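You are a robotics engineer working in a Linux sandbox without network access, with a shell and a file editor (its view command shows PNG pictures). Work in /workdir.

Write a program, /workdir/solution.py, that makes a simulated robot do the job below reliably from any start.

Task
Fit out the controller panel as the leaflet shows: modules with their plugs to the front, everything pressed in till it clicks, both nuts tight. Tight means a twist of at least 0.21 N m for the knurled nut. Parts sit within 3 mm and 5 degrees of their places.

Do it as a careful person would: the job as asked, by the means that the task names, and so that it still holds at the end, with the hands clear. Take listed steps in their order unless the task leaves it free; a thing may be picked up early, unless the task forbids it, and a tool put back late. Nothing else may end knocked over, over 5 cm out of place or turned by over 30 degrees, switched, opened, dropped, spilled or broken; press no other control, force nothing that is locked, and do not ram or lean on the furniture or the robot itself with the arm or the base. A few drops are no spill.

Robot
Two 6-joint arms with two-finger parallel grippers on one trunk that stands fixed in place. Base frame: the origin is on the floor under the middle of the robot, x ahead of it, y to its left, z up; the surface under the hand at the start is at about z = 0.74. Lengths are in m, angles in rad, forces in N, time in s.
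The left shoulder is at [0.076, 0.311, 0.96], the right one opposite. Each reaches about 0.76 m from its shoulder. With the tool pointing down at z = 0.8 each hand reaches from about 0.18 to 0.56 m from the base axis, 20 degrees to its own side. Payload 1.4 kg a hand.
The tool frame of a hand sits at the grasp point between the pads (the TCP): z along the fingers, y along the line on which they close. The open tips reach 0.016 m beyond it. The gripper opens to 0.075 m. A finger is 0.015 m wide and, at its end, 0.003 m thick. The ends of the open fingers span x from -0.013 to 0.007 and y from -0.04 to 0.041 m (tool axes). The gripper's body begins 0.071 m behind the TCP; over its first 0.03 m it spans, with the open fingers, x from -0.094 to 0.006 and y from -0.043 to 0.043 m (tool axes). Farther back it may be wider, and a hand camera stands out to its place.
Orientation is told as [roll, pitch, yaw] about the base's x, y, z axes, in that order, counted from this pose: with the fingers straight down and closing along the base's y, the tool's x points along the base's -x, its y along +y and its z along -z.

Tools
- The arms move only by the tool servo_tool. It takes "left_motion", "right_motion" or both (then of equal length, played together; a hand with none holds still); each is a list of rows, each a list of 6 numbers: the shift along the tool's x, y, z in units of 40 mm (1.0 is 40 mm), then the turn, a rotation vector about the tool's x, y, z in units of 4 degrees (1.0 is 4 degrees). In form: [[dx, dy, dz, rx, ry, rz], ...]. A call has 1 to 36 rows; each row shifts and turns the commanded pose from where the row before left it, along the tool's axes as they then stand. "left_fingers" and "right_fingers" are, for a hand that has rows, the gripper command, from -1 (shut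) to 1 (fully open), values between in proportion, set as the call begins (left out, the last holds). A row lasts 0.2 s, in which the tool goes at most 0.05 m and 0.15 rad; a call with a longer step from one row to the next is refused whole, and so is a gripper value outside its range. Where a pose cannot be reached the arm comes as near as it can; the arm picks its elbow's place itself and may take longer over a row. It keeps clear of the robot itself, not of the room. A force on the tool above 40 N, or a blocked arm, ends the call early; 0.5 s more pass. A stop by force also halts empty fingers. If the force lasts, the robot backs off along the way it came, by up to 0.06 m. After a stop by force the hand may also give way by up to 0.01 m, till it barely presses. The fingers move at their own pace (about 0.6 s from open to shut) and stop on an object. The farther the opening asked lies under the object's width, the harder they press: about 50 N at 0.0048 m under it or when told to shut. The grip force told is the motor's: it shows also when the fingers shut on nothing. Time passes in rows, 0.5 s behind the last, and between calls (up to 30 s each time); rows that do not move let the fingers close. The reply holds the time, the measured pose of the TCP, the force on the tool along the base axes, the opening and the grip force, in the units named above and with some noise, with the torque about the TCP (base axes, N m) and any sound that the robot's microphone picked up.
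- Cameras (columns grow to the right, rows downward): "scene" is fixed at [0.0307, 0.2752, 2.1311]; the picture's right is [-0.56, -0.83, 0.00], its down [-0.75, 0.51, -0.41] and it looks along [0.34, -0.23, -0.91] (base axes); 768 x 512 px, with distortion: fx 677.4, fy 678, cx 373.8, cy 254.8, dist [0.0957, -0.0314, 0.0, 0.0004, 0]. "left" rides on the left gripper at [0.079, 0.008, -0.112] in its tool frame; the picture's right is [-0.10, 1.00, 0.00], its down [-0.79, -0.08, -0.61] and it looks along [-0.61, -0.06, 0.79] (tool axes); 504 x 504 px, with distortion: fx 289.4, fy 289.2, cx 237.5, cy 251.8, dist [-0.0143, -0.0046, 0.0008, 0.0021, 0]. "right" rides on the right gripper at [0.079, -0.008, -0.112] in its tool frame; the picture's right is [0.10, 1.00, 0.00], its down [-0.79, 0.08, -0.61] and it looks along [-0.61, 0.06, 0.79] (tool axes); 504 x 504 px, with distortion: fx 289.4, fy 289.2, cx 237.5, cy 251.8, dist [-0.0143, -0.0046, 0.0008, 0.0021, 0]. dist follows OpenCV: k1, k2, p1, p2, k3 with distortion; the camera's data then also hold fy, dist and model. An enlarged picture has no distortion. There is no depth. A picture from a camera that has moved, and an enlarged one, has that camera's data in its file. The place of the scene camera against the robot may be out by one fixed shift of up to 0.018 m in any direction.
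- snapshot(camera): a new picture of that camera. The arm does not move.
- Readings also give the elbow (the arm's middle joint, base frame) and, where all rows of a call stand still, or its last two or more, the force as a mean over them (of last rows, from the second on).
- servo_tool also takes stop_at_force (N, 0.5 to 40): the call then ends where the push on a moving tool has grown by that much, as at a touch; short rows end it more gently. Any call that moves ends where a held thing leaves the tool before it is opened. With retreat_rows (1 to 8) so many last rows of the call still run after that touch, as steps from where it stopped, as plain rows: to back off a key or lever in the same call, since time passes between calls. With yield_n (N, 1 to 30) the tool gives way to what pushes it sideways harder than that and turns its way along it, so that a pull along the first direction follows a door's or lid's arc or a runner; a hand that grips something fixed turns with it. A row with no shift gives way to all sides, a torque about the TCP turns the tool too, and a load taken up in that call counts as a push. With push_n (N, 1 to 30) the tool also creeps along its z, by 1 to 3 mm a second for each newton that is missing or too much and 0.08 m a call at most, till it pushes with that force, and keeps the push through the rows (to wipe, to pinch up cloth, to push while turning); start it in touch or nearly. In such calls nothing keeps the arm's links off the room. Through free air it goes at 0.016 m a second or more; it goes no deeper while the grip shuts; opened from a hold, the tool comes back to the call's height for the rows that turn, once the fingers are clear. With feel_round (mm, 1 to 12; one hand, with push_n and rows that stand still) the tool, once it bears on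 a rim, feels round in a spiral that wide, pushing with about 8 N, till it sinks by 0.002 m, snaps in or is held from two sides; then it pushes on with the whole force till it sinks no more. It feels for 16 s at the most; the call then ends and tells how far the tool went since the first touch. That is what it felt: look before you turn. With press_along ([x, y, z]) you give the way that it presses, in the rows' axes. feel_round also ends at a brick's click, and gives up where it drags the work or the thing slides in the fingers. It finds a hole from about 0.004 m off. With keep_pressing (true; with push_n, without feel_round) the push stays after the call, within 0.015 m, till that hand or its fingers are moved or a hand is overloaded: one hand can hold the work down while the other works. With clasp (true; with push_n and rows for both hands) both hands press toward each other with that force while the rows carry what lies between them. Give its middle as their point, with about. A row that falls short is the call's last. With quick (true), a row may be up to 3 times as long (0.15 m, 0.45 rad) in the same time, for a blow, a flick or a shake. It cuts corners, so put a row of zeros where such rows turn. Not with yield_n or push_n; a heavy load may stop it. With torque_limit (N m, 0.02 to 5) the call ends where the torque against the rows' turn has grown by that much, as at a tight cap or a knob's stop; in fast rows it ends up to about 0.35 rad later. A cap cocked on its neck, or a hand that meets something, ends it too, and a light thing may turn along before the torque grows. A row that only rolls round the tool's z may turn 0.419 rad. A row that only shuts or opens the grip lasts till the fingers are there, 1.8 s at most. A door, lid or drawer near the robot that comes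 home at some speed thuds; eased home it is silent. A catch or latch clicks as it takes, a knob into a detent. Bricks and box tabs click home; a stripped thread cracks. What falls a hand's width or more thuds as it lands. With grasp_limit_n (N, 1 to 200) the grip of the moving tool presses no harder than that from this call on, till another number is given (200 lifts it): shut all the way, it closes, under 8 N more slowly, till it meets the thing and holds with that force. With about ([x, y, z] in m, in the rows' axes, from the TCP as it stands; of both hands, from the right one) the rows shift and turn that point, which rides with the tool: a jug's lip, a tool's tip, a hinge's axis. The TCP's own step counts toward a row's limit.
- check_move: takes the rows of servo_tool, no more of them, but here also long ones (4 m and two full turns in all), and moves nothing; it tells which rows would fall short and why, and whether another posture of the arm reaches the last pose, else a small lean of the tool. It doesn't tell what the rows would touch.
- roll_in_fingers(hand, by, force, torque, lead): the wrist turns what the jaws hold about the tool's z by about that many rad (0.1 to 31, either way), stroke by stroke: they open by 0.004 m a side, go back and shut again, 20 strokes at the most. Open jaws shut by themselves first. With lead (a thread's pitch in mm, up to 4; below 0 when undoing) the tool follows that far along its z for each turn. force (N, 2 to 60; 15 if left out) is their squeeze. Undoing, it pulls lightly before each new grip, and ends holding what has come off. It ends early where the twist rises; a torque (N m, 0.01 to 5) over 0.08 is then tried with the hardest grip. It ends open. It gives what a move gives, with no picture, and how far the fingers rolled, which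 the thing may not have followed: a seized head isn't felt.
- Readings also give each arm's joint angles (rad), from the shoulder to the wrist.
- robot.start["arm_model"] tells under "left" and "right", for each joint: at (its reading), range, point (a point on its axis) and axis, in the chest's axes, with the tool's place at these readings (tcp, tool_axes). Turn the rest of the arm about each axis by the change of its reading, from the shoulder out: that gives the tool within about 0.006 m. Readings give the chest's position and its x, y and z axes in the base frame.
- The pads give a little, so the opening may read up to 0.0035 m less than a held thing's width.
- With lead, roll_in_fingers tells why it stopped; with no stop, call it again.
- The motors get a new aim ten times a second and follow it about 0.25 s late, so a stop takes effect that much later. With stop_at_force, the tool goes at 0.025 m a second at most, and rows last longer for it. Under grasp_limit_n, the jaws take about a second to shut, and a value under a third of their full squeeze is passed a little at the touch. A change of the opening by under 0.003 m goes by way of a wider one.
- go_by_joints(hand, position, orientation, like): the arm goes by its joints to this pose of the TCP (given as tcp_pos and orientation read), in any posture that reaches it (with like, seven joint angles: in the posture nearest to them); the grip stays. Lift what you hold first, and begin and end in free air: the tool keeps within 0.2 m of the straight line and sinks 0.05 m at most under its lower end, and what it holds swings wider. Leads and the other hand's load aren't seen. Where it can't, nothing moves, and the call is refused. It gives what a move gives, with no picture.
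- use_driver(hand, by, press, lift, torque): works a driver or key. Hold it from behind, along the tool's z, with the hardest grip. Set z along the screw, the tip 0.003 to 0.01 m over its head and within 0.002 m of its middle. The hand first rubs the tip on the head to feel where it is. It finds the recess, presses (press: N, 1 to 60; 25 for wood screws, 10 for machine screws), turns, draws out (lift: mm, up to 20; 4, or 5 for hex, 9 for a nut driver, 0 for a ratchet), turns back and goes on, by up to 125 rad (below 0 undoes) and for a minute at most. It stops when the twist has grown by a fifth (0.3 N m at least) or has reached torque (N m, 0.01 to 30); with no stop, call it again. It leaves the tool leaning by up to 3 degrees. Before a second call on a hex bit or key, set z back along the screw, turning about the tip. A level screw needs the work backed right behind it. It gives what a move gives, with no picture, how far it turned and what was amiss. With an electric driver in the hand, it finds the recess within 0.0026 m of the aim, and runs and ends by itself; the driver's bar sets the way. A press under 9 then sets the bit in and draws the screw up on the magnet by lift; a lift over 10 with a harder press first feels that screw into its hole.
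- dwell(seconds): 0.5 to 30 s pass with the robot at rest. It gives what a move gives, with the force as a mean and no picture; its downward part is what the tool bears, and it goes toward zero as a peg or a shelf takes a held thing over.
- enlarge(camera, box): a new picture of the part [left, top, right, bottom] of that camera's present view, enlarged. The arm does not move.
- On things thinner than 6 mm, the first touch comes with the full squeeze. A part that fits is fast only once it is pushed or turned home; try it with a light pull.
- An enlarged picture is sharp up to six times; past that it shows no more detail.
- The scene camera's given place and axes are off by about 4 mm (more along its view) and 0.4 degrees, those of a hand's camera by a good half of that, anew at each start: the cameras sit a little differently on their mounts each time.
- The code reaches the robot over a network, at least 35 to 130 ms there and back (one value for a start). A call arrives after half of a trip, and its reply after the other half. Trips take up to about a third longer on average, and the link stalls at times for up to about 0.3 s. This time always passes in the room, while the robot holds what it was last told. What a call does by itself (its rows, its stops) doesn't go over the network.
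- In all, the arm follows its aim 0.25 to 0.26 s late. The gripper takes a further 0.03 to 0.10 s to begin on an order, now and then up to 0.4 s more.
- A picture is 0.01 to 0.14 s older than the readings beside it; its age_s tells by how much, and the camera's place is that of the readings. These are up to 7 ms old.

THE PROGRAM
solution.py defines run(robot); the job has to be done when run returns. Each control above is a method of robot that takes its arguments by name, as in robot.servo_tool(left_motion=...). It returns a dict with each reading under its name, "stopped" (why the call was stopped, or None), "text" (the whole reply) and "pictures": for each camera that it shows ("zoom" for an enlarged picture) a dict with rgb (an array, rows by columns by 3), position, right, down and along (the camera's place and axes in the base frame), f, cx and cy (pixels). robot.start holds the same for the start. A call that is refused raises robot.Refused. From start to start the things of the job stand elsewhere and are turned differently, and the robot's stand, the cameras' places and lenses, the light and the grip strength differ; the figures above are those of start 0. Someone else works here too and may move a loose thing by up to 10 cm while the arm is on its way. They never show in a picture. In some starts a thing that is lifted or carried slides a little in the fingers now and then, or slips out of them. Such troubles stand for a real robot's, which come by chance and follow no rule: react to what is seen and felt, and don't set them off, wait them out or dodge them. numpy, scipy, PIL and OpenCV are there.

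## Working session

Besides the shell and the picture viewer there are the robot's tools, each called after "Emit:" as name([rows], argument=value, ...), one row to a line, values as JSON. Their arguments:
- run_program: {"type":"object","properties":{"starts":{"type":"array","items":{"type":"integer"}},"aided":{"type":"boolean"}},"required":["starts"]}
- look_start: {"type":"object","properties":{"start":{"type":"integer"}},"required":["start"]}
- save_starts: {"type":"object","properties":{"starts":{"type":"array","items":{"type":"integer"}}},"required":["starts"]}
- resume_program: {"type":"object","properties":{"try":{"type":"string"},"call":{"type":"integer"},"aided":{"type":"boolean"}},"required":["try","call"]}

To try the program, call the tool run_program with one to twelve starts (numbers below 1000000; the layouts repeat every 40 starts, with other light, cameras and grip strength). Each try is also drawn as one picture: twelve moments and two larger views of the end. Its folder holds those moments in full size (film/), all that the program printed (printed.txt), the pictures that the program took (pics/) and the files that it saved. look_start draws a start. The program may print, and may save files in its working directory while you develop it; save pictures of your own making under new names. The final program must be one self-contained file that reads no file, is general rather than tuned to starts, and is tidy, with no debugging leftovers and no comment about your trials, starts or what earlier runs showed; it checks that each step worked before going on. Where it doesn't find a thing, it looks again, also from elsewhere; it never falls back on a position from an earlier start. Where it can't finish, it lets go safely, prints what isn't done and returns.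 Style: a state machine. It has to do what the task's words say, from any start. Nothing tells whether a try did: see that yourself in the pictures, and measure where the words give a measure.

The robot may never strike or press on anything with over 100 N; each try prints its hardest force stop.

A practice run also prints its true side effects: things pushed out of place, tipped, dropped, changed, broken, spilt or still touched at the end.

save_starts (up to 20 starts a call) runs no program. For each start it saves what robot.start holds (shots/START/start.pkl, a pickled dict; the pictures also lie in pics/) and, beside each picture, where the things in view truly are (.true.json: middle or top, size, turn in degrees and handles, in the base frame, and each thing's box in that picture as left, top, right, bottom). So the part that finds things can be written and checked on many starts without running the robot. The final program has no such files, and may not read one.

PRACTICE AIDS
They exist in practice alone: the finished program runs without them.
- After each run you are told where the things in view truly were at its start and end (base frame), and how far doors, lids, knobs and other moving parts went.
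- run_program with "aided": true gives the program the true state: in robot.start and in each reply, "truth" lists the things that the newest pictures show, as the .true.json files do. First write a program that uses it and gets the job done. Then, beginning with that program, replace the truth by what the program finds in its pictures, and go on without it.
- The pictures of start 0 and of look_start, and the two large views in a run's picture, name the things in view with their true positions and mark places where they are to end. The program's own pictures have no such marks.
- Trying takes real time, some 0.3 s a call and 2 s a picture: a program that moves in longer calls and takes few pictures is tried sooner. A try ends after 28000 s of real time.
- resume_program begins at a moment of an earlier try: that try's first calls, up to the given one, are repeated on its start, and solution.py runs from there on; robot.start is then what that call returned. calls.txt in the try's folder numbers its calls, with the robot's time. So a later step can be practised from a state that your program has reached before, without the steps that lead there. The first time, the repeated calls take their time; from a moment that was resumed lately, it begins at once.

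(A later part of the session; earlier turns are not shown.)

Emit:
run_program(starts=[177,56,173,174,89,43,172,99,161,162,88,164])

```text
start 177: the program ran to its end; ended at 98 s after 57 calls; force stops 0; side effects: none; picture: runs/028_start177/film.png
truly, at the start (base frame, m): hold-down bar middle [0.692, -0.277, 0.749], turned -101.0 degrees; power module middle [0.574, 0.262, 0.772], turned -84.0 degrees; processor module middle [0.658, 0.337, 0.772], turned -91.0 degrees; safety module middle [0.668, 0.404, 0.772], turned -114.0 degrees; input module middle [0.654, 0.287, 0.772], turned -97.0 degrees; output module middle [0.546, 0.331, 0.772], turned -79.0 degrees; terminal plug middle [0.48, 0.363, 0.754], turned -90.0 degrees; terminal plug middle [0.48, 0.287, 0.754], turned -90.0 degrees; terminal plug middle [0.48, 0.401, 0.754], turned -90.0 degrees; terminal plug middle [0.48, 0.325, 0.754], turned -90.0 degrees; terminal plug middle [0.48, 0.249, 0.754], turned -90.0 degrees; plug-in relay middle [0.426, -0.102, 0.76], turned -68.0 degrees; plug-in relay middle [0.481, -0.234, 0.76], turned -66.0 degrees; plug-in relay middle [0.449, -0.172, 0.76], turned -53.0 degrees; plug-in relay middle [0.353, -0.233, 0.76], turned -49.0 degrees; blade fuse middle [0.565, -0.225, 0.759], turned -90.0 degrees
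truly, at the end (base frame, m): hold-down bar middle [0.692, -0.277, 0.749], turned -101.0 degrees; power module middle [0.574, 0.262, 0.772], turned -84.0 degrees; processor module middle [0.658, 0.337, 0.772], turned -91.0 degrees; safety module middle [0.668, 0.404, 0.772], turned -114.0 degrees; input module middle [0.654, 0.287, 0.772], turned -97.0 degrees; output module middle [0.546, 0.331, 0.772], turned -79.0 degrees; terminal plug middle [0.48, 0.363, 0.754], turned -90.0 degrees; terminal plug middle [0.48, 0.287, 0.754], turned -90.0 degrees; terminal plug middle [0.48, 0.401, 0.754], turned -90.0 degrees; terminal plug middle [0.48, 0.325, 0.754], turned -90.0 degrees; terminal plug middle [0.48, 0.249, 0.754], turned -90.0 degrees; plug-in relay middle [0.426, -0.102, 0.76], turned -68.0 degrees; plug-in relay middle [0.481, -0.234, 0.76], turned -66.0 degrees; plug-in relay middle [0.449, -0.172, 0.76], turned -53.0 degrees; plug-in relay middle [0.353, -0.233, 0.76], turned -49.0 degrees; blade fuse middle [0.565, -0.225, 0.759], turned -90.0 degrees
dev time limit

start 56: the program ran to its end; ended at 95 s after 59 calls; force stops 0; side effects: none; picture: runs/028_start56/film.png
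truly, at the start (base frame, m): hold-down bar middle [0.664, -0.238, 0.754], turned -85.0 degrees; power module middle [0.565, 0.251, 0.772], turned -104.0 degrees; processor module middle [0.76, 0.216, 0.772], turned -106.0 degrees; safety module middle [0.637, 0.376, 0.772], turned -99.0 degrees; input module middle [0.673, 0.298, 0.772], turned -76.0 degrees; output module middle [0.555, 0.31, 0.772], turned -99.0 degrees; terminal plug middle [0.48, 0.363, 0.754], turned -90.0 degrees; terminal plug middle [0.48, 0.287, 0.754], turned -90.0 degrees; terminal plug middle [0.48, 0.401, 0.754], turned -90.0 degrees; terminal plug middle [0.48, 0.325, 0.754], turned -90.0 degrees; terminal plug middle [0.48, 0.249, 0.754], turned -90.0 degrees; plug-in relay middle [0.42, -0.178, 0.76], turned -97.0 degrees; plug-in relay middle [0.458, -0.224, 0.76], turned -123.0 degrees; plug-in relay middle [0.578, -0.331, 0.76], turned -101.0 degrees; plug-in relay middle [0.428, -0.346, 0.76], turned -70.0 degrees; blade fuse middle [0.565, -0.225, 0.759], turned -90.0 degrees
truly, at the end (base frame, m): hold-down bar middle [0.664, -0.238, 0.754], turned -85.0 degrees; power module middle [0.565, 0.251, 0.772], turned -104.0 degrees; processor module middle [0.76, 0.216, 0.772], turned -106.0 degrees; safety module middle [0.637, 0.376, 0.772], turned -99.0 degrees; input module middle [0.673, 0.298, 0.772], turned -76.0 degrees; output module middle [0.555, 0.31, 0.772], turned -99.0 degrees; terminal plug middle [0.48, 0.363, 0.754], turned -90.0 degrees; terminal plug middle [0.48, 0.287, 0.754], turned -90.0 degrees; terminal plug middle [0.48, 0.401, 0.754], turned -90.0 degrees; terminal plug middle [0.48, 0.325, 0.754], turned -90.0 degrees; terminal plug middle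 [0.48, 0.249, 0.754], turned -90.0 degrees; plug-in relay middle [0.42, -0.178, 0.76], turned -97.0 degrees; plug-in relay middle [0.458, -0.224, 0.76], turned -123.0 degrees; plug-in relay middle [0.578, -0.331, 0.76], turned -101.0 degrees; plug-in relay middle [0.428, -0.346, 0.76], turned -70.0 degrees; blade fuse middle [0.565, -0.225, 0.759], turned -90.0 degrees
dev time limit

start 173: the program ran to its end; ended at 93 s after 57 calls; force stops 0; side effects: none; picture: runs/028_start173/film.png
truly, at the start (base frame, m): hold-down bar middle [0.667, -0.271, 0.754], turned -87.0 degrees; power module middle [0.564, 0.254, 0.772], turned -110.0 degrees; processor module middle [0.668, 0.356, 0.772], turned -76.0 degrees; safety module middle [0.571, 0.382, 0.772], turned -120.0 degrees; input module middle [0.69, 0.268, 0.772], turned -104.0 degrees; output module middle [0.569, 0.317, 0.772], turned -93.0 degrees; terminal plug middle [0.48, 0.363, 0.754], turned -90.0 degrees; terminal plug middle [0.48, 0.287, 0.754], turned -90.0 degrees; terminal plug middle [0.48, 0.401, 0.754], turned -90.0 degrees; terminal plug middle [0.48, 0.325, 0.754], turned -90.0 degrees; terminal plug middle [0.48, 0.249, 0.754], turned -90.0 degrees; plug-in relay middle [0.5, -0.176, 0.76], turned -60.0 degrees; plug-in relay middle [0.491, -0.223, 0.76], turned -104.0 degrees; plug-in relay middle [0.427, -0.269, 0.76], turned -99.0 degrees; plug-in relay middle [0.525, -0.314, 0.76], turned -50.0 degrees; blade fuse middle [0.565, -0.225, 0.759], turned -90.0 degrees
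truly, at the end (base frame, m): hold-down bar middle [0.667, -0.271, 0.754], turned -87.0 degrees; power module middle [0.564, 0.254, 0.772], turned -110.0 degrees; processor module middle [0.668, 0.356, 0.772], turned -76.0 degrees; safety module middle [0.571, 0.382, 0.772], turned -120.0 degrees; input module middle [0.69, 0.268, 0.772], turned -104.0 degrees; output module middle [0.569, 0.317, 0.772], turned -93.0 degrees; terminal plug middle [0.48, 0.363, 0.754], turned -90.0 degrees; terminal plug middle [0.48, 0.287, 0.754], turned -90.0 degrees; terminal plug middle [0.48, 0.401, 0.754], turned -90.0 degrees; terminal plug middle [0.48, 0.325, 0.754], turned -90.0 degrees; terminal plug middle [0.48, 0.249, 0.754], turned -90.0 degrees; plug-in relay middle [0.5, -0.176, 0.76], turned -60.0 degrees; plug-in relay middle [0.491, -0.223, 0.76], turned -104.0 degrees; plug-in relay middle [0.427, -0.269, 0.76], turned -99.0 degrees; plug-in relay middle [0.525, -0.314, 0.76], turned -50.0 degrees; blade fuse middle [0.565, -0.225, 0.759], turned -90.0 degrees
dev time limit

start 174: the program ran to its end; ended at 95 s after 57 calls; force stops 0; side effects: none; picture: runs/028_start174/film.png
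truly, at the start (base frame, m): hold-down bar middle [0.667, -0.253, 0.754], turned -94.0 degrees; power module middle [0.549, 0.262, 0.772], turned -103.0 degrees; processor module middle [0.777, 0.315, 0.772], turned -70.0 degrees; safety module middle [0.651, 0.356, 0.772], turned -60.0 degrees; input module middle [0.753, 0.228, 0.772], turned -85.0 degrees; output module middle [0.664, 0.238, 0.772], turned -73.0 degrees; terminal plug middle [0.48, 0.363, 0.754], turned -90.0 degrees; terminal plug middle [0.48, 0.287, 0.754], turned -90.0 degrees; terminal plug middle [0.48, 0.401, 0.754], turned -90.0 degrees; terminal plug middle [0.48, 0.325, 0.754], turned -90.0 degrees; terminal plug middle [0.48, 0.249, 0.754], turned -90.0 degrees; plug-in relay middle [0.402, -0.072, 0.76], turned -98.0 degrees; plug-in relay middle [0.382, -0.164, 0.76], turned -126.0 degrees; plug-in relay middle [0.436, -0.316, 0.76], turned -114.0 degrees; plug-in relay middle [0.491, -0.363, 0.76], turned -85.0 degrees; blade fuse middle [0.565, -0.225, 0.759], turned -90.0 degrees
truly, at the end (base frame, m): hold-down bar middle [0.667, -0.253, 0.754], turned -94.0 degrees; power module middle [0.549, 0.262, 0.772], turned -103.0 degrees; processor module middle [0.777, 0.315, 0.772], turned -70.0 degrees; safety module middle [0.651, 0.356, 0.772], turned -60.0 degrees; input module middle [0.753, 0.228, 0.772], turned -85.0 degrees; output module middle [0.664, 0.238, 0.772], turned -73.0 degrees; terminal plug middle [0.48, 0.363, 0.754], turned -90.0 degrees; terminal plug middle [0.48, 0.287, 0.754], turned -90.0 degrees; terminal plug middle [0.48, 0.401, 0.754], turned -90.0 degrees; terminal plug middle [0.48, 0.325, 0.754], turned -90.0 degrees; terminal plug middle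 [0.48, 0.249, 0.754], turned -90.0 degrees; plug-in relay middle [0.402, -0.072, 0.76], turned -98.0 degrees; plug-in relay middle [0.382, -0.164, 0.76], turned -126.0 degrees; plug-in relay middle [0.436, -0.316, 0.76], turned -114.0 degrees; plug-in relay middle [0.491, -0.363, 0.76], turned -85.0 degrees; blade fuse middle [0.565, -0.225, 0.759], turned -90.0 degrees
dev time limit

start 89: the program ran to its end; ended at 89 s after 57 calls; force stops 0; side effects: none; picture: runs/028_start89/film.png
truly, at the start (base frame, m): hold-down bar middle [0.663, -0.273, 0.754], turned -94.0 degrees; power module middle [0.581, 0.237, 0.772], turned -83.0 degrees; processor module middle [0.784, 0.317, 0.772], turned -116.0 degrees; safety module middle [0.644, 0.416, 0.772], turned -47.0 degrees; input module middle [0.745, 0.241, 0.772], turned -117.0 degrees; output module middle [0.561, 0.343, 0.772], turned -101.0 degrees; terminal plug middle [0.48, 0.363, 0.754], turned -90.0 degrees; terminal plug middle [0.48, 0.287, 0.754], turned -90.0 degrees; terminal plug middle [0.48, 0.401, 0.754], turned -90.0 degrees; terminal plug middle [0.48, 0.325, 0.754], turned -90.0 degrees; terminal plug middle [0.48, 0.249, 0.754], turned -90.0 degrees; plug-in relay middle [0.436, -0.117, 0.76], turned -108.0 degrees; plug-in relay middle [0.507, -0.221, 0.76], turned -70.0 degrees; plug-in relay middle [0.441, -0.302, 0.76], turned -83.0 degrees; plug-in relay middle [0.589, -0.386, 0.76], turned -113.0 degrees; blade fuse middle [0.565, -0.225, 0.759], turned -90.0 degrees
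truly, at the end (base frame, m): hold-down bar middle [0.663, -0.273, 0.754], turned -94.0 degrees; power module middle [0.581, 0.237, 0.772], turned -83.0 degrees; processor module middle [0.784, 0.317, 0.772], turned -116.0 degrees; safety module middle [0.644, 0.416, 0.772], turned -47.0 degrees; input module middle [0.745, 0.241, 0.772], turned -117.0 degrees; output module middle [0.561, 0.343, 0.772], turned -101.0 degrees; terminal plug middle [0.48, 0.363, 0.754], turned -90.0 degrees; terminal plug middle [0.48, 0.287, 0.754], turned -90.0 degrees; terminal plug middle [0.48, 0.401, 0.754], turned -90.0 degrees; terminal plug middle [0.48, 0.325, 0.754], turned -90.0 degrees; terminal plug middle [0.48, 0.249, 0.754], turned -90.0 degrees; plug-in relay middle [0.436, -0.117, 0.76], turned -108.0 degrees; plug-in relay middle [0.507, -0.221, 0.76], turned -70.0 degrees; plug-in relay middle [0.441, -0.302, 0.76], turned -83.0 degrees; plug-in relay middle [0.589, -0.386, 0.76], turned -113.0 degrees; blade fuse middle [0.565, -0.225, 0.759], turned -90.0 degrees
dev time limit

start 43: the program ran to its end; ended at 80 s after 59 calls; force stops 0; side effects: none; picture: runs/028_start43/film.png
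truly, at the start (base frame, m): hold-down bar middle [0.678, -0.272, 0.754], turned -79.0 degrees; power module middle [0.587, 0.26, 0.772], turned -81.0 degrees; processor module middle [0.763, 0.285, 0.772], turned -108.0 degrees; safety module middle [0.645, 0.348, 0.772], turned -90.0 degrees; input module middle [0.679, 0.294, 0.772], turned -73.0 degrees; output module middle [0.558, 0.344, 0.772], turned -89.0 degrees; terminal plug middle [0.48, 0.363, 0.754], turned -90.0 degrees; terminal plug middle [0.48, 0.287, 0.754], turned -90.0 degrees; terminal plug middle [0.48, 0.401, 0.754], turned -90.0 degrees; terminal plug middle [0.48, 0.325, 0.754], turned -90.0 degrees; terminal plug middle [0.48, 0.249, 0.754], turned -90.0 degrees; plug-in relay middle [0.447, -0.119, 0.76], turned -132.0 degrees; plug-in relay middle [0.414, -0.23, 0.76], turned -100.0 degrees; plug-in relay middle [0.493, -0.257, 0.76], turned -119.0 degrees; plug-in relay middle [0.491, -0.367, 0.76], turned -49.0 degrees; blade fuse middle [0.565, -0.225, 0.759], turned -90.0 degrees
truly, at the end (base frame, m): hold-down bar middle [0.678, -0.272, 0.754], turned -79.0 degrees; power module middle [0.587, 0.26, 0.772], turned -81.0 degrees; processor module middle [0.763, 0.285, 0.772], turned -108.0 degrees; safety module middle [0.645, 0.348, 0.772], turned -90.0 degrees; input module middle [0.679, 0.294, 0.772], turned -73.0 degrees; output module middle [0.558, 0.344, 0.772], turned -89.0 degrees; terminal plug middle [0.48, 0.363, 0.754], turned -90.0 degrees; terminal plug middle [0.48, 0.287, 0.754], turned -90.0 degrees; terminal plug middle [0.48, 0.401, 0.754], turned -90.0 degrees; terminal plug middle [0.48, 0.325, 0.754], turned -90.0 degrees; terminal plug middle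 [0.48, 0.249, 0.754], turned -90.0 degrees; plug-in relay middle [0.491, -0.367, 0.76], turned -49.0 degrees; knurled nut middle [0.566, -0.359, 0.747], turned -93.0 degrees; knurled nut middle [0.62, -0.384, 0.747], turned -97.0 degrees
dev time limit

start 172: the program ran to its end; ended at 79 s after 59 calls; force stops 0; side effects: none; picture: runs/028_start172/film.png
truly, at the start (base frame, m): hold-down bar middle [0.67, -0.152, 0.751], turned -111.0 degrees; processor module middle [0.731, 0.318, 0.772], turned -107.0 degrees; safety module middle [0.637, 0.38, 0.772], turned -94.0 degrees; input module middle [0.703, 0.252, 0.772], turned -84.0 degrees; output module middle [0.626, 0.22, 0.772], turned -92.0 degrees; terminal plug middle [0.48, 0.363, 0.754], turned -90.0 degrees; terminal plug middle [0.48, 0.287, 0.754], turned -90.0 degrees; terminal plug middle [0.48, 0.401, 0.754], turned -90.0 degrees; terminal plug middle [0.48, 0.325, 0.754], turned -90.0 degrees; terminal plug middle [0.48, 0.249, 0.754], turned -90.0 degrees; plug-in relay middle [0.437, -0.136, 0.76], turned -130.0 degrees; plug-in relay middle [0.499, -0.224, 0.76], turned -79.0 degrees; plug-in relay middle [0.373, -0.238, 0.76], turned -102.0 degrees; plug-in relay middle [0.492, -0.361, 0.76], turned -83.0 degrees; blade fuse middle [0.565, -0.225, 0.759], turned -90.0 degrees; blade fuse middle [0.565, -0.263, 0.759], turned -90.0 degrees
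truly, at the end (base frame, m): hold-down bar middle [0.67, -0.152, 0.751], turned -111.0 degrees; power module middle [0.547, 0.236, 0.772], turned -107.0 degrees; processor module middle [0.731, 0.318, 0.772], turned -107.0 degrees; safety module middle [0.637, 0.38, 0.772], turned -94.0 degrees; input module middle [0.703, 0.252, 0.772], turned -84.0 degrees; output module middle [0.626, 0.22, 0.772], turned -92.0 degrees; terminal plug middle [0.48, 0.363, 0.754], turned -90.0 degrees; terminal plug middle [0.48, 0.287, 0.754], turned -90.0 degrees; terminal plug middle [0.48, 0.401, 0.754], turned -90.0 degrees; terminal plug middle [0.48, 0.325, 0.754], turned -90.0 degrees; terminal plug middle [0.48, 0.249, 0.754], turned -90.0 degrees; plug-in relay middle [0.373, -0.238, 0.76], turned -102.0 degrees; plug-in relay middle [0.492, -0.361, 0.76], turned -83.0 degrees; blade fuse middle [0.565, -0.263, 0.759], turned -90.0 degrees; knurled nut middle [0.569, -0.31, 0.747], turned -78.0 degrees; knurled nut middle [0.582, -0.369, 0.747], turned -118.0 degrees
dev time limit

start 99: the program ran to its end; ended at 87 s after 59 calls; force stops 0; side effects: none; picture: runs/028_start99/film.png
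truly, at the start (base frame, m): hold-down bar middle [0.708, -0.222, 0.744], turned -94.0 degrees; power module middle [0.551, 0.241, 0.772], turned -89.0 degrees; processor module middle [0.653, 0.38, 0.772], turned -97.0 degrees; safety module middle [0.694, 0.311, 0.772], turned -72.0 degrees; input module middle [0.657, 0.248, 0.772], turned -68.0 degrees; output module middle [0.592, 0.32, 0.772], turned -92.0 degrees; terminal plug middle [0.48, 0.363, 0.754], turned -90.0 degrees; terminal plug middle [0.48, 0.287, 0.754], turned -90.0 degrees; terminal plug middle [0.48, 0.401, 0.754], turned -90.0 degrees; terminal plug middle [0.48, 0.325, 0.754], turned -90.0 degrees; terminal plug middle [0.48, 0.249, 0.754], turned -90.0 degrees; plug-in relay middle [0.353, -0.053, 0.76], turned -97.0 degrees; plug-in relay middle [0.465, -0.209, 0.76], turned -131.0 degrees; plug-in relay middle [0.408, -0.284, 0.76], turned -109.0 degrees; plug-in relay middle [0.396, -0.332, 0.76], turned -84.0 degrees; blade fuse middle [0.565, -0.225, 0.759], turned -90.0 degrees
truly, at the end (base frame, m): hold-down bar middle [0.708, -0.222, 0.744], turned -94.0 degrees; power module middle [0.551, 0.241, 0.772], turned -89.0 degrees; processor module middle [0.653, 0.38, 0.772], turned -97.0 degrees; safety module middle [0.694, 0.311, 0.772], turned -72.0 degrees; input module middle [0.657, 0.248, 0.772], turned -68.0 degrees; output module middle [0.592, 0.32, 0.772], turned -92.0 degrees; terminal plug middle [0.48, 0.363, 0.754], turned -90.0 degrees; terminal plug middle [0.48, 0.287, 0.754], turned -90.0 degrees; terminal plug middle [0.48, 0.401, 0.754], turned -90.0 degrees; terminal plug middle [0.48, 0.325, 0.754], turned -90.0 degrees; terminal plug middle [0.48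, 0.249, 0.754], turned -90.0 degrees; plug-in relay middle [0.353, -0.053, 0.76], turned -97.0 degrees; plug-in relay middle [0.465, -0.209, 0.76], turned -131.0 degrees; plug-in relay middle [0.408, -0.284, 0.76], turned -109.0 degrees; plug-in relay middle [0.396, -0.332, 0.76], turned -84.0 degrees; blade fuse middle [0.565, -0.225, 0.759], turned -90.0 degrees
dev time limit

start 161: the program ran to its end; ended at 85 s after 57 calls; force stops 0; side effects: none; picture: runs/028_start161/film.png
truly, at the start (base frame, m): hold-down bar middle [0.671, -0.246, 0.751], turned -128.0 degrees; power module middle [0.563, 0.234, 0.772], turned -113.0 degrees; processor module middle [0.645, 0.38, 0.772], turned -77.0 degrees; safety module middle [0.564, 0.386, 0.772], turned -81.0 degrees; input module middle [0.665, 0.291, 0.772], turned -71.0 degrees; output module middle [0.672, 0.228, 0.772], turned -113.0 degrees; terminal plug middle [0.48, 0.363, 0.754], turned -90.0 degrees; terminal plug middle [0.48, 0.287, 0.754], turned -90.0 degrees; terminal plug middle [0.48, 0.401, 0.754], turned -90.0 degrees; terminal plug middle [0.48, 0.325, 0.754], turned -90.0 degrees; terminal plug middle [0.48, 0.249, 0.754], turned -90.0 degrees; plug-in relay middle [0.458, -0.147, 0.76], turned -67.0 degrees; plug-in relay middle [0.361, -0.141, 0.76], turned -77.0 degrees; plug-in relay middle [0.43, -0.321, 0.76], turned -114.0 degrees; plug-in relay middle [0.508, -0.332, 0.76], turned -48.0 degrees; blade fuse middle [0.565, -0.225, 0.759], turned -90.0 degrees
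truly, at the end (base frame, m): hold-down bar middle [0.671, -0.246, 0.751], turned -128.0 degrees; power module middle [0.563, 0.234, 0.772], turned -113.0 degrees; processor module middle [0.645, 0.38, 0.772], turned -77.0 degrees; safety module middle [0.564, 0.386, 0.772], turned -81.0 degrees; input module middle [0.665, 0.291, 0.772], turned -71.0 degrees; output module middle [0.672, 0.228, 0.772], turned -113.0 degrees; terminal plug middle [0.48, 0.363, 0.754], turned -90.0 degrees; terminal plug middle [0.48, 0.287, 0.754], turned -90.0 degrees; terminal plug middle [0.48, 0.401, 0.754], turned -90.0 degrees; terminal plug middle [0.48, 0.325, 0.754], turned -90.0 degrees; terminal plug middle [0.48, 0.249, 0.754], turned -90.0 degrees; plug-in relay middle [0.458, -0.147, 0.76], turned -67.0 degrees; plug-in relay middle [0.361, -0.141, 0.76], turned -77.0 degrees; plug-in relay middle [0.43, -0.321, 0.76], turned -114.0 degrees; plug-in relay middle [0.508, -0.332, 0.76], turned -48.0 degrees; blade fuse middle [0.565, -0.225, 0.759], turned -90.0 degrees
dev time limit

start 162: the program ran to its end; ended at 87 s after 59 calls; force stops 0; side effects: none; picture: runs/028_start162/film.png
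truly, at the start (base frame, m): hold-down bar middle [0.669, -0.234, 0.754], turned -87.0 degrees; power module middle [0.577, 0.242, 0.772], turned -72.0 degrees; processor module middle [0.744, 0.321, 0.772], turned -55.0 degrees; safety module middle [0.582, 0.425, 0.772], turned -124.0 degrees; input module middle [0.653, 0.306, 0.772], turned -99.0 degrees; output module middle [0.566, 0.333, 0.772], turned -100.0 degrees; terminal plug middle [0.48, 0.363, 0.754], turned -90.0 degrees; terminal plug middle [0.48, 0.287, 0.754], turned -90.0 degrees; terminal plug middle [0.48, 0.401, 0.754], turned -90.0 degrees; terminal plug middle [0.48, 0.325, 0.754], turned -90.0 degrees; terminal plug middle [0.48, 0.249, 0.754], turned -90.0 degrees; plug-in relay middle [0.386, -0.144, 0.76], turned -97.0 degrees; plug-in relay middle [0.498, -0.247, 0.76], turned -85.0 degrees; plug-in relay middle [0.486, -0.295, 0.76], turned -64.0 degrees; plug-in relay middle [0.371, -0.24, 0.76], turned -54.0 degrees; blade fuse middle [0.565, -0.225, 0.759], turned -90.0 degrees
truly, at the end (base frame, m): hold-down bar middle [0.669, -0.234, 0.754], turned -87.0 degrees; power module middle [0.577, 0.242, 0.772], turned -72.0 degrees; processor module middle [0.744, 0.321, 0.772], turned -55.0 degrees; safety module middle [0.582, 0.425, 0.772], turned -124.0 degrees; input module middle [0.653, 0.306, 0.772], turned -99.0 degrees; output module middle [0.566, 0.333, 0.772], turned -100.0 degrees; terminal plug middle [0.48, 0.363, 0.754], turned -90.0 degrees; terminal plug middle [0.48, 0.287, 0.754], turned -90.0 degrees; terminal plug middle [0.48, 0.401, 0.754], turned -90.0 degrees; terminal plug middle [0.48, 0.325, 0.754], turned -90.0 degrees; terminal plug middle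 [0.48, 0.249, 0.754], turned -90.0 degrees; plug-in relay middle [0.386, -0.144, 0.76], turned -97.0 degrees; plug-in relay middle [0.498, -0.247, 0.76], turned -85.0 degrees; plug-in relay middle [0.486, -0.295, 0.76], turned -64.0 degrees; plug-in relay middle [0.371, -0.24, 0.76], turned -54.0 degrees; blade fuse middle [0.565, -0.225, 0.759], turned -90.0 degrees
dev time limit

start 88: the program ran to its end; ended at 76 s after 59 calls; force stops 0; side effects: none; picture: runs/028_start88/film.png
truly, at the start (base frame, m): hold-down bar middle [0.676, -0.254, 0.754], turned -97.0 degrees; power module middle [0.586, 0.238, 0.772], turned -76.0 degrees; processor module middle [0.723, 0.335, 0.772], turned -113.0 degrees; safety module middle [0.615, 0.371, 0.772], turned -105.0 degrees; input module middle [0.693, 0.248, 0.772], turned -77.0 degrees; output module middle [0.559, 0.313, 0.772], turned -102.0 degrees; terminal plug middle [0.48, 0.363, 0.754], turned -90.0 degrees; terminal plug middle [0.48, 0.287, 0.754], turned -90.0 degrees; terminal plug middle [0.48, 0.401, 0.754], turned -90.0 degrees; terminal plug middle [0.48, 0.325, 0.754], turned -90.0 degrees; terminal plug middle [0.48, 0.249, 0.754], turned -90.0 degrees; plug-in relay middle [0.388, -0.125, 0.76], turned -109.0 degrees; plug-in relay middle [0.481, -0.169, 0.76], turned -110.0 degrees; plug-in relay middle [0.427, -0.309, 0.76], turned -86.0 degrees; plug-in relay middle [0.351, -0.306, 0.76], turned -52.0 degrees; blade fuse middle [0.565, -0.225, 0.759], turned -90.0 degrees
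truly, at the end (base frame, m): power module middle [0.586, 0.238, 0.772], turned -76.0 degrees; processor module middle [0.723, 0.335, 0.772], turned -113.0 degrees; safety module middle [0.615, 0.371, 0.772], turned -105.0 degrees; input module middle [0.693, 0.248, 0.772], turned -77.0 degrees; output module middle [0.559, 0.313, 0.772], turned -102.0 degrees; terminal plug middle [0.48, 0.363, 0.754], turned -90.0 degrees; terminal plug middle [0.48, 0.287, 0.754], turned -90.0 degrees; terminal plug middle [0.48, 0.401, 0.754], turned -90.0 degrees; terminal plug middle [0.48, 0.325, 0.754], turned -90.0 degrees; terminal plug middle [0.48, 0.249, 0.754], turned -90.0 degrees; plug-in relay middle [0.388, -0.125, 0.76], turned -109.0 degrees
dev time limit

start 164: the program ran to its end; ended at 80 s after 59 calls; force stops 0; side effects: none; picture: runs/028_start164/film.png
truly, at the start (base frame, m): hold-down bar middle [0.773, -0.217, 0.744], turned -97.0 degrees; power module middle [0.562, 0.242, 0.772], turned -58.0 degrees; processor module middle [0.671, 0.325, 0.772], turned -123.0 degrees; safety module middle [0.553, 0.399, 0.772], turned -89.0 degrees; input module middle [0.658, 0.233, 0.772], turned -81.0 degrees; output module middle [0.593, 0.325, 0.772], turned -121.0 degrees; terminal plug middle [0.48, 0.363, 0.754], turned -90.0 degrees; terminal plug middle [0.48, 0.287, 0.754], turned -90.0 degrees; terminal plug middle [0.48, 0.401, 0.754], turned -90.0 degrees; terminal plug middle [0.48, 0.249, 0.754], turned -90.0 degrees; plug-in relay middle [0.436, -0.053, 0.76], turned -103.0 degrees; plug-in relay middle [0.426, -0.223, 0.76], turned -114.0 degrees; plug-in relay middle [0.51, -0.245, 0.76], turned -85.0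 degrees; plug-in relay middle [0.454, -0.373, 0.76], turned -55.0 degrees; blade fuse middle [0.565, -0.225, 0.759], turned -90.0 degrees; blade fuse middle [0.565, -0.263, 0.759], turned -90.0 degrees
truly, at the end (base frame, m): hold-down bar middle [0.773, -0.217, 0.744], turned -97.0 degrees; power module middle [0.562, 0.242, 0.772], turned -58.0 degrees; processor module middle [0.671, 0.325, 0.772], turned -123.0 degrees; safety module middle [0.553, 0.399, 0.772], turned -89.0 degrees; input module middle [0.658, 0.233, 0.772], turned -81.0 degrees; output module middle [0.593, 0.325, 0.772], turned -121.0 degrees; terminal plug middle [0.48, 0.363, 0.754], turned -90.0 degrees; terminal plug middle [0.48, 0.287, 0.754], turned -90.0 degrees; terminal plug middle [0.48, 0.401, 0.754], turned -90.0 degrees; terminal plug middle [0.48, 0.325, 0.754], turned -90.0 degrees; terminal plug middle [0.48, 0.249, 0.754], turned -90.0 degrees; plug-in relay middle [0.436, -0.053, 0.76], turned -103.0 degrees; plug-in relay middle [0.454, -0.373, 0.76], turned -55.0 degrees; knurled nut middle [0.562, -0.345, 0.747], turned -94.0 degrees; knurled nut middle [0.631, -0.326, 0.747], turned -65.0 degrees; leaflet middle [0.825, 0.117, 0.873], turned -90.0 degrees
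dev time limit
```

```bash
cd /workdir && sed -n 1,330p src/h_job.py
```

```text
# ---------------------------------------------------------------- the job

FOUND, SURE = 0.56, 0.78
CLICK_FORCES = (16, 20, 24)
TOP_GRIP = 6.5
TIGHT, TWIST_DOUBT = 0.21, 0.2
PATIENCE = {"survey": 4, "survey_by_hand": 4, "find": 10, "land": 120, "adjust": 120, "push": 80, "screw": 80}


class Job:
    """The state machine. Each state is a method that does one step, checks it and gives the next state."""

    def __init__(self, robot):
        self.robot = robot
        self.panel = Thing("panel", panel_shape())
        self.parts = parts_list(self.panel)
        self.waiting = list(self.parts)
        self.done = []
        self.fixtures = [Thing("plug rack", rack_shape(192, 9)), Thing("fuse rack", rack_shape(114, 14)),
                         Thing("rest", rest_shape())]
        self.things = [self.panel] + self.fixtures + self.waiting
        self.hands = [Hand(robot, side, self.things) for side in HANDS]
        self.scene_fix = np.eye(4)
        self.ghosts = []
        self.hunches = {}
        self.failures = []
        self.tugs = []
        self.tries = collections.Counter()
        self.part = self.hand = self.planner = self.move = self.origin = None
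        self.descent = self.miss = self.tug = self.strokes = self.heights = None
        self.inspected = False
        self.misses = 0

    def run(self):
        state = self.survey
        while state is not None:
            self.tries[state.__name__] += 1
            if self.tries[state.__name__] > PATIENCE.get(state.__name__, 24):
                state = self.finish
            try:
                state = state()
            except (Trouble, self.robot.Refused) as trouble:
                print(f"{state.__name__}: {trouble}")
                state = None if state == self.finish else self.recover

    # ------------------------------------------------------------ looking

    def scene_view(self):
        """The scene camera's view of the work area, sharpened by enlarged pictures, with both arms out of the way."""
        for hand in self.hands:
            hand.park()
        whole = Picture(self.robot.snapshot(camera="scene")["pictures"]["scene"])
        pixels = whole.project([(x, y, TABLE_Z + 0.02) for x in (0.31, 0.83) for y in (-0.48, 0.48)])
        low, high = pixels.min(0).clip(0, whole.size), pixels.max(0).clip(0, whole.size)
        size = whole.size * whole.focal[0] * 0.75 * MM / np.linalg.norm(whole.eye - (0.57, 0, TABLE_Z))
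        counts = np.ceil((high - low) / (0.9 * size)).astype(int)
        pictures = [whole]
        for corner in itertools.product(*map(np.linspace, low, high - size, counts)):
            reply = self.robot.enlarge(camera="scene", box=[int(v) for v in np.r_[corner, corner + size]])
            pictures.append(Picture(reply["pictures"]["zoom"]))
        for picture in pictures:
            picture.pose = self.scene_fix @ picture.pose
        return Overview(pictures, np.inf)

    def search_for(self, things, view, doubt, ghosts=()):
        """Searches a view for the things and notes those that it shows. The larger and the brighter ones come first;
        a fuse or plug that fits only poorly waits till the other of its colour has taken its place."""
        order = ["module", "rack", "bar", "relay", "fuse", "plug", "nut", "rest"]
        old = {thing: thing.pose for thing in things}
        for thing in things:
            thing.pose = None
        queue = sorted(things, key=lambda thing: (order.index(thing.name.split()[-1]), "white" not in thing.name))
        for number, thing in enumerate(queue):
            known = [other for other in self.things if other.pose is not None] + list(ghosts)
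            lost = bool(self.tries["find"] or self.misses > 1) and thing.name == self.part.name
            fit = search(view, thing, known, lost)
            least = FOUND - 0.04 * min(self.tries["find"], 3) * (old[thing] is None) if thing.loose else 0.35
            may_wait = thing.loose and thing.kind in (FUSE, PLUG) and thing.colour in ("yellow", "red")
            if may_wait and least < fit.score < SURE and number < len(things):
                queue.append(thing)
            elif fit.score > least:
                thing.lies(fit.pose, fit.doubt + doubt)
            elif fit.score > 0.35:
                self.hunches[thing] = fit.pose[:2, 3]
        for kind in (MODULE, PLUG):
            self.tell_grey_from_white([part for part in self.waiting if part in things and part.pose is not None
                                       and part.kind is kind and part.colour in ("grey", "white")], view)
        for thing, pose in old.items():
            if thing.pose is None and pose is not None and not any(
                    other.pose is not None and other.loose and np.linalg.norm(other.pose[:3, 3] - pose[:3, 3]) < 15 * MM
                    for other in self.things):
                thing.pose = pose

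    @staticmethod
    def tell_grey_from_white(pair, view):
        if len(pair) == 2:
            grey, white = (view.lightness(part.shape, part.pose) for part in pair)
            if grey > 1.1 * white > 20:
                pair[0].pose, pair[1].pose = pair[1].pose, pair[0].pose

    def search_by_hand(self, hand, point):
        """Looks down on a point of the table with a hand's camera and searches there for what is missing."""
        self.use(hand)
        picture = hand.look_at(np.asarray(point))
        hand.sight(self.panel, picture)
        picture.pose = hand.pose @ hand.mount
        missing = [thing for thing in self.things if thing.pose is None]
        self.search_for(missing, Overview([picture]), doubt_of((6, 6, 1), (0.5, 0.5, 2)))
        return picture

    def use(self, hand):
        self.hand = hand
        for other in self.hands:
            if other is not hand:
                other.park()

    def survey(self):
        """Finds the panel, and by it how the scene camera truly stands, and then all other things."""
        self.scene_fix = np.eye(4)
        view = self.scene_view()
        fit = search(view, self.panel, [])
        if fit.score < 0.45:
            return self.survey_by_hand
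        fit = fit_pose([view], self.panel.shape, fit.pose, doubt_of((10, 10, 12), (0.5, 0.5, 1)), (), (7, 4, 3, 3))
        self.note_panel(fit.pose)
        self.scene_fix = self.panel.pose @ inv(fit.pose)
        view.pose = self.scene_fix @ view.pose
        for things in (self.things[1:], [part for part in self.waiting if part.kind is BAR]):
            self.search_for(things, view, doubt_of((2.5, 2.5, 0.3), (0.3, 0.3, 2)))
        return self.calibrate

    def survey_by_hand(self):
        """Looks for the panel with the hands' cameras, where the scene camera doesn't show it."""
        self.scene_fix = np.eye(4)
        for thing in self.things:
            thing.pose = None
        for y, hand in itertools.product((0.05, 0.25), self.hands):
            self.use(hand)
            picture = hand.look_at(np.array([0.55, y * hand.way]))
            fit = search(Overview([picture]), self.panel, [])
            if fit.pose is not None:
                fit = hand.find(self.panel, picture, fit.pose, doubt_of(12, 3), fit.pose[:3, 3])
            if fit.score > PLAIN:
                self.note_panel(nudged(fit.pose, np.r_[0, 0, 0, turn_between(fit.pose[:3, 2], UP)], picture.eye))
                return self.calibrate
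        return self.survey

    def note_panel(self, pose):
        """The panel lies level on the table, and all else is measured against it."""
        self.panel.lies(frame((*pose[:2, 3], TABLE_Z)) @ yawed(yaw_of(pose)), doubt_of(0.15, 0.07))

    def calibrate(self):
        """Lets each hand learn how its camera sits and how far its arm is out, by looking at the panel."""
        for hand in self.hands:
            self.use(hand)
            hand.calibrate()
            seen = 0
            for x, y, z, lean in ((-105, 100, 190, 10), (-25, 30, 140, 35)):
                hand.travel(self.panel.pose @ shift(x, y * hand.way, z) @ leaning(0, lean * DEG), FULL_OPENING, 3)
                seen += hand.sight(self.panel, hand.picture())
            if not seen:
                return self.survey_by_hand
        return self.tour

    def find(self):
        """Looks for all waiting parts anew with the scene camera; every other time, not where that was in vain."""
        ghosts = self.ghosts if self.tries["find"] % 2 else ()
        self.search_for(list(self.waiting), self.scene_view(), doubt_of((3, 3, 0.3), (0.3, 0.3, 2)), ghosts)
        return self.tour

    def tour(self):
        """Goes over the table with the hands' cameras while a part is missing; first to where it seemed to show."""
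        for part in self.waiting:
            spot = self.hunches.pop(part, None)
            if part.pose is None and spot is not None:
                self.search_by_hand(self.hands[int(spot[1] < 0)], spot)
        spots = [(0.52, 0.32), (0.68, 0.3), (0.55, 0.03), (0.36, 0.12), (0.36, 0.42)]
        aside = turned_about(UP, 2.4 * self.tries["tour"], np.array([0.03, 0, 0]))[:2]
        for (x, y), hand in itertools.product(spots, self.hands):
            if all(part.pose is not None for part in self.waiting):
                break
            self.search_by_hand(hand, (x, y * hand.way) + aside)
        return self.choose

    def look_around(self):
        """Looks for the part around the spot where it was last known to be, on the table and up on the panel."""
        hand, part = self.hand, self.part
        last, part.pose = part.pose, None
        self.misses += 1
        picture = self.search_by_hand(hand, last[:2, 3])
        if part.pose is None or np.linalg.norm(last[:2, 3] - part.goal[:2, 3]) < 25 * MM:
            fit = hand.find(part, picture, last, doubt_of(5, 5), last[:3, 3])
            if fit.score > PLAIN:
                part.lies(fit.pose, fit.doubt + doubt_of(2, 1))
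        return self.shun(last) if part.pose is None or self.misses % 4 == 0 else self.choose

    def shun(self, pose):
        """Notes that the part wasn't to be had at a pose, so that it is sought elsewhere first."""
        self.ghosts = self.ghosts[-3:] + [Thing("ghost", self.part.shape, True).lies(pose)]
        self.part.pose = None
        return self.find

    # ------------------------------------------------------------ choosing

    def choose(self):
        """Takes up the next part in the leaflet's order; of two like parts, the one that is easier to get."""
        if any(hand.popped for hand in self.hands):
            return self.inspect
        if not self.waiting:
            return self.finish
        if self.waiting[0].kind is BAR and not self.inspected:
            return self.inspect
        self.part = part = self.waiting[0]
        twin = next((other for other in self.waiting[1:] if other.name == part.name and other.pose is not None), None)
        if twin is not None:
            efforts = []
            for _ in range(2):
                efforts.append(self.effort(part))
                self.swap(part, twin)
            if efforts[1] < efforts[0] or part.pose is None:
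                self.swap(part, twin)
        return self.find if part.pose is None else self.way_home() or self.plan

    def effort(self, part):
        if part.pose is not None and np.linalg.norm(part.pose[:2, 3] - part.goal[:2, 3]) < 10 * MM:
            return 0.0
        move = None if part.pose is None else self.plan_for(part).next_move()
        return np.inf if move is None else move.cost

    def way_home(self):
        """The state that brings the part home if it already stands in its place."""
        if self.part.started and self.tries["press"] < 6:
            return self.reach_nut if self.part.kind is NUT else self.press
        return None

    @staticmethod
    def swap(part, twin):
        part.pose, part.doubt, twin.pose, twin.doubt = twin.pose, twin.doubt, part.pose, part.doubt

    def plan_for(self, part, things=None):
        return Planner(self.hands, part, self.things if things is None else things, self.failures)

    def plan(self):
        """Finds a move for the next part. Where that is awkward, the bar is pulled nearer or room is made first."""
        self.part = part = self.waiting[0]
        self.planner = self.plan_for(part)
        self.move = move = self.planner.next_move()
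        in_vain = [tug for tug in self.tugs if np.linalg.norm(gap(tug.origin, part.pose)[:3]) < 12 * MM
                   and abs(tilt_of(tug.origin) - tilt_of(part.pose)) < ASLANT]
        if part.kind is BAR and (move is None or self.hard_to_grip(move) and len(in_vain) < 2 and len(self.tugs) < 8):
            self.tug = Drag(self.hands, part, self.things, in_vain)
            if np.isfinite(self.tug.cost):
                return self.drag
        if move is None or move.cost > AWKWARD and self.tries["set_down"] < 3:
            self.make_room(np.inf if move is None else move.cost)
        return self.shun(part.pose) if self.move is None else self.approach

    def hard_to_grip(self, move):
        """Whether the bar doesn't lie flat, or the fingers would have to turn it far where they have little hold."""
        bar = self.part
        return tilt_of(bar.pose) > ASLANT or move.skew > 20 * DEG and (bar.on_table or len(self.failures) > 2)

    def make_room(self, cost):
        """Where a much easier move is barred by loose parts, plans to take the worst of these out of the way."""
        easy = self.plan_for(self.part, [thing for thing in self.things if not thing.loose]).next_move()
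        if easy is None or easy.cost > cost - 2.5:
            return
        least = self.plan_for(self.part, []).hindrance(easy)
        harms = {other: self.plan_for(self.part, [other]).hindrance(easy) - least
                 for other in self.waiting[1:] if other.pose is not None}
        for other in sorted((other for other in harms if harms[other] > 0.8), key=harms.get, reverse=True):
            planner = self.plan_for(other)
            move = planner.move_aside()
            if move is not None and move.cost < cost + 3:
                self.part, self.planner, self.move = other, planner, move
                return

    def drag(self):
        """Pulls the bar nearer or pushes it over."""
        hand, part, tug = self.tug.hand, self.part, self.tug
        self.use(hand)
        hand.travel(tug.start(32), 0)
        self.origin = part.pose
        for height in (12, 2 * tug.hooked):
            if not hand.sight_closely(part, hand.picture()):
                return self.look_around
            if self.has_moved(10, 8):
                return self.plan
            hand.glide([tug.start(height)], 0.25)
        self.tugs.append(tug)
        tug.run()
        hand.lift(35)
        self.failures.clear()
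        self.misses = 0
        return self.look_around

    # ------------------------------------------------------------ picking up

    def above(self, height):
        """The tool's pose for the planned grip, raised till the fingertips are so many mm over the part."""
        part = self.part
        pose = part.footing @ self.move.entry
        up = UP if part.kind is BAR else part.footing[:3, :3] @ upward_axis(part.footing)
        top = (apply(part.pose, part.shape.corners) @ up).max()
        return frame(up * (top + height * MM - (apply(pose, PAD * MM) @ up).min())) @ pose

    def approach(self):
        """Goes over the part and makes sure that it is still there."""
        hand, part, move = self.move.hand, self.part, self.move
        self.use(hand)
        openings = np.minimum(move.span + np.array([18, 13, 8]), FULL_OPENING)
        costs = strain(hand, np.array([part.footing @ move.entry] * 3), openings, self.planner.terrain)
        self.failures.append(move)
        hand.travel(self.above(25), openings[np.argmin(costs + [0, 0.3, 1])])
        self.origin = part.pose
        if not hand.sight(part, hand.picture()):
            return self.look_around
        self.failures.pop()
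        return self.way_home() or (self.plan if self.has_moved(8, 10) else self.pick)

    def has_moved(self, shifts, turns):
        """Whether the part lies more than so many mm or degrees from where the move was planned for it."""
        moved = gap(self.origin, self.part.pose)
        return np.linalg.norm(moved[:3]) > shifts * MM or np.linalg.norm(moved[3:]) > turns * DEG

    def pick(self):
        """Lowers the fingers around the part, shuts them and lifts it. For a flat one they bear on the table."""
        hand, part, move = self.hand, self.part, self.move
```

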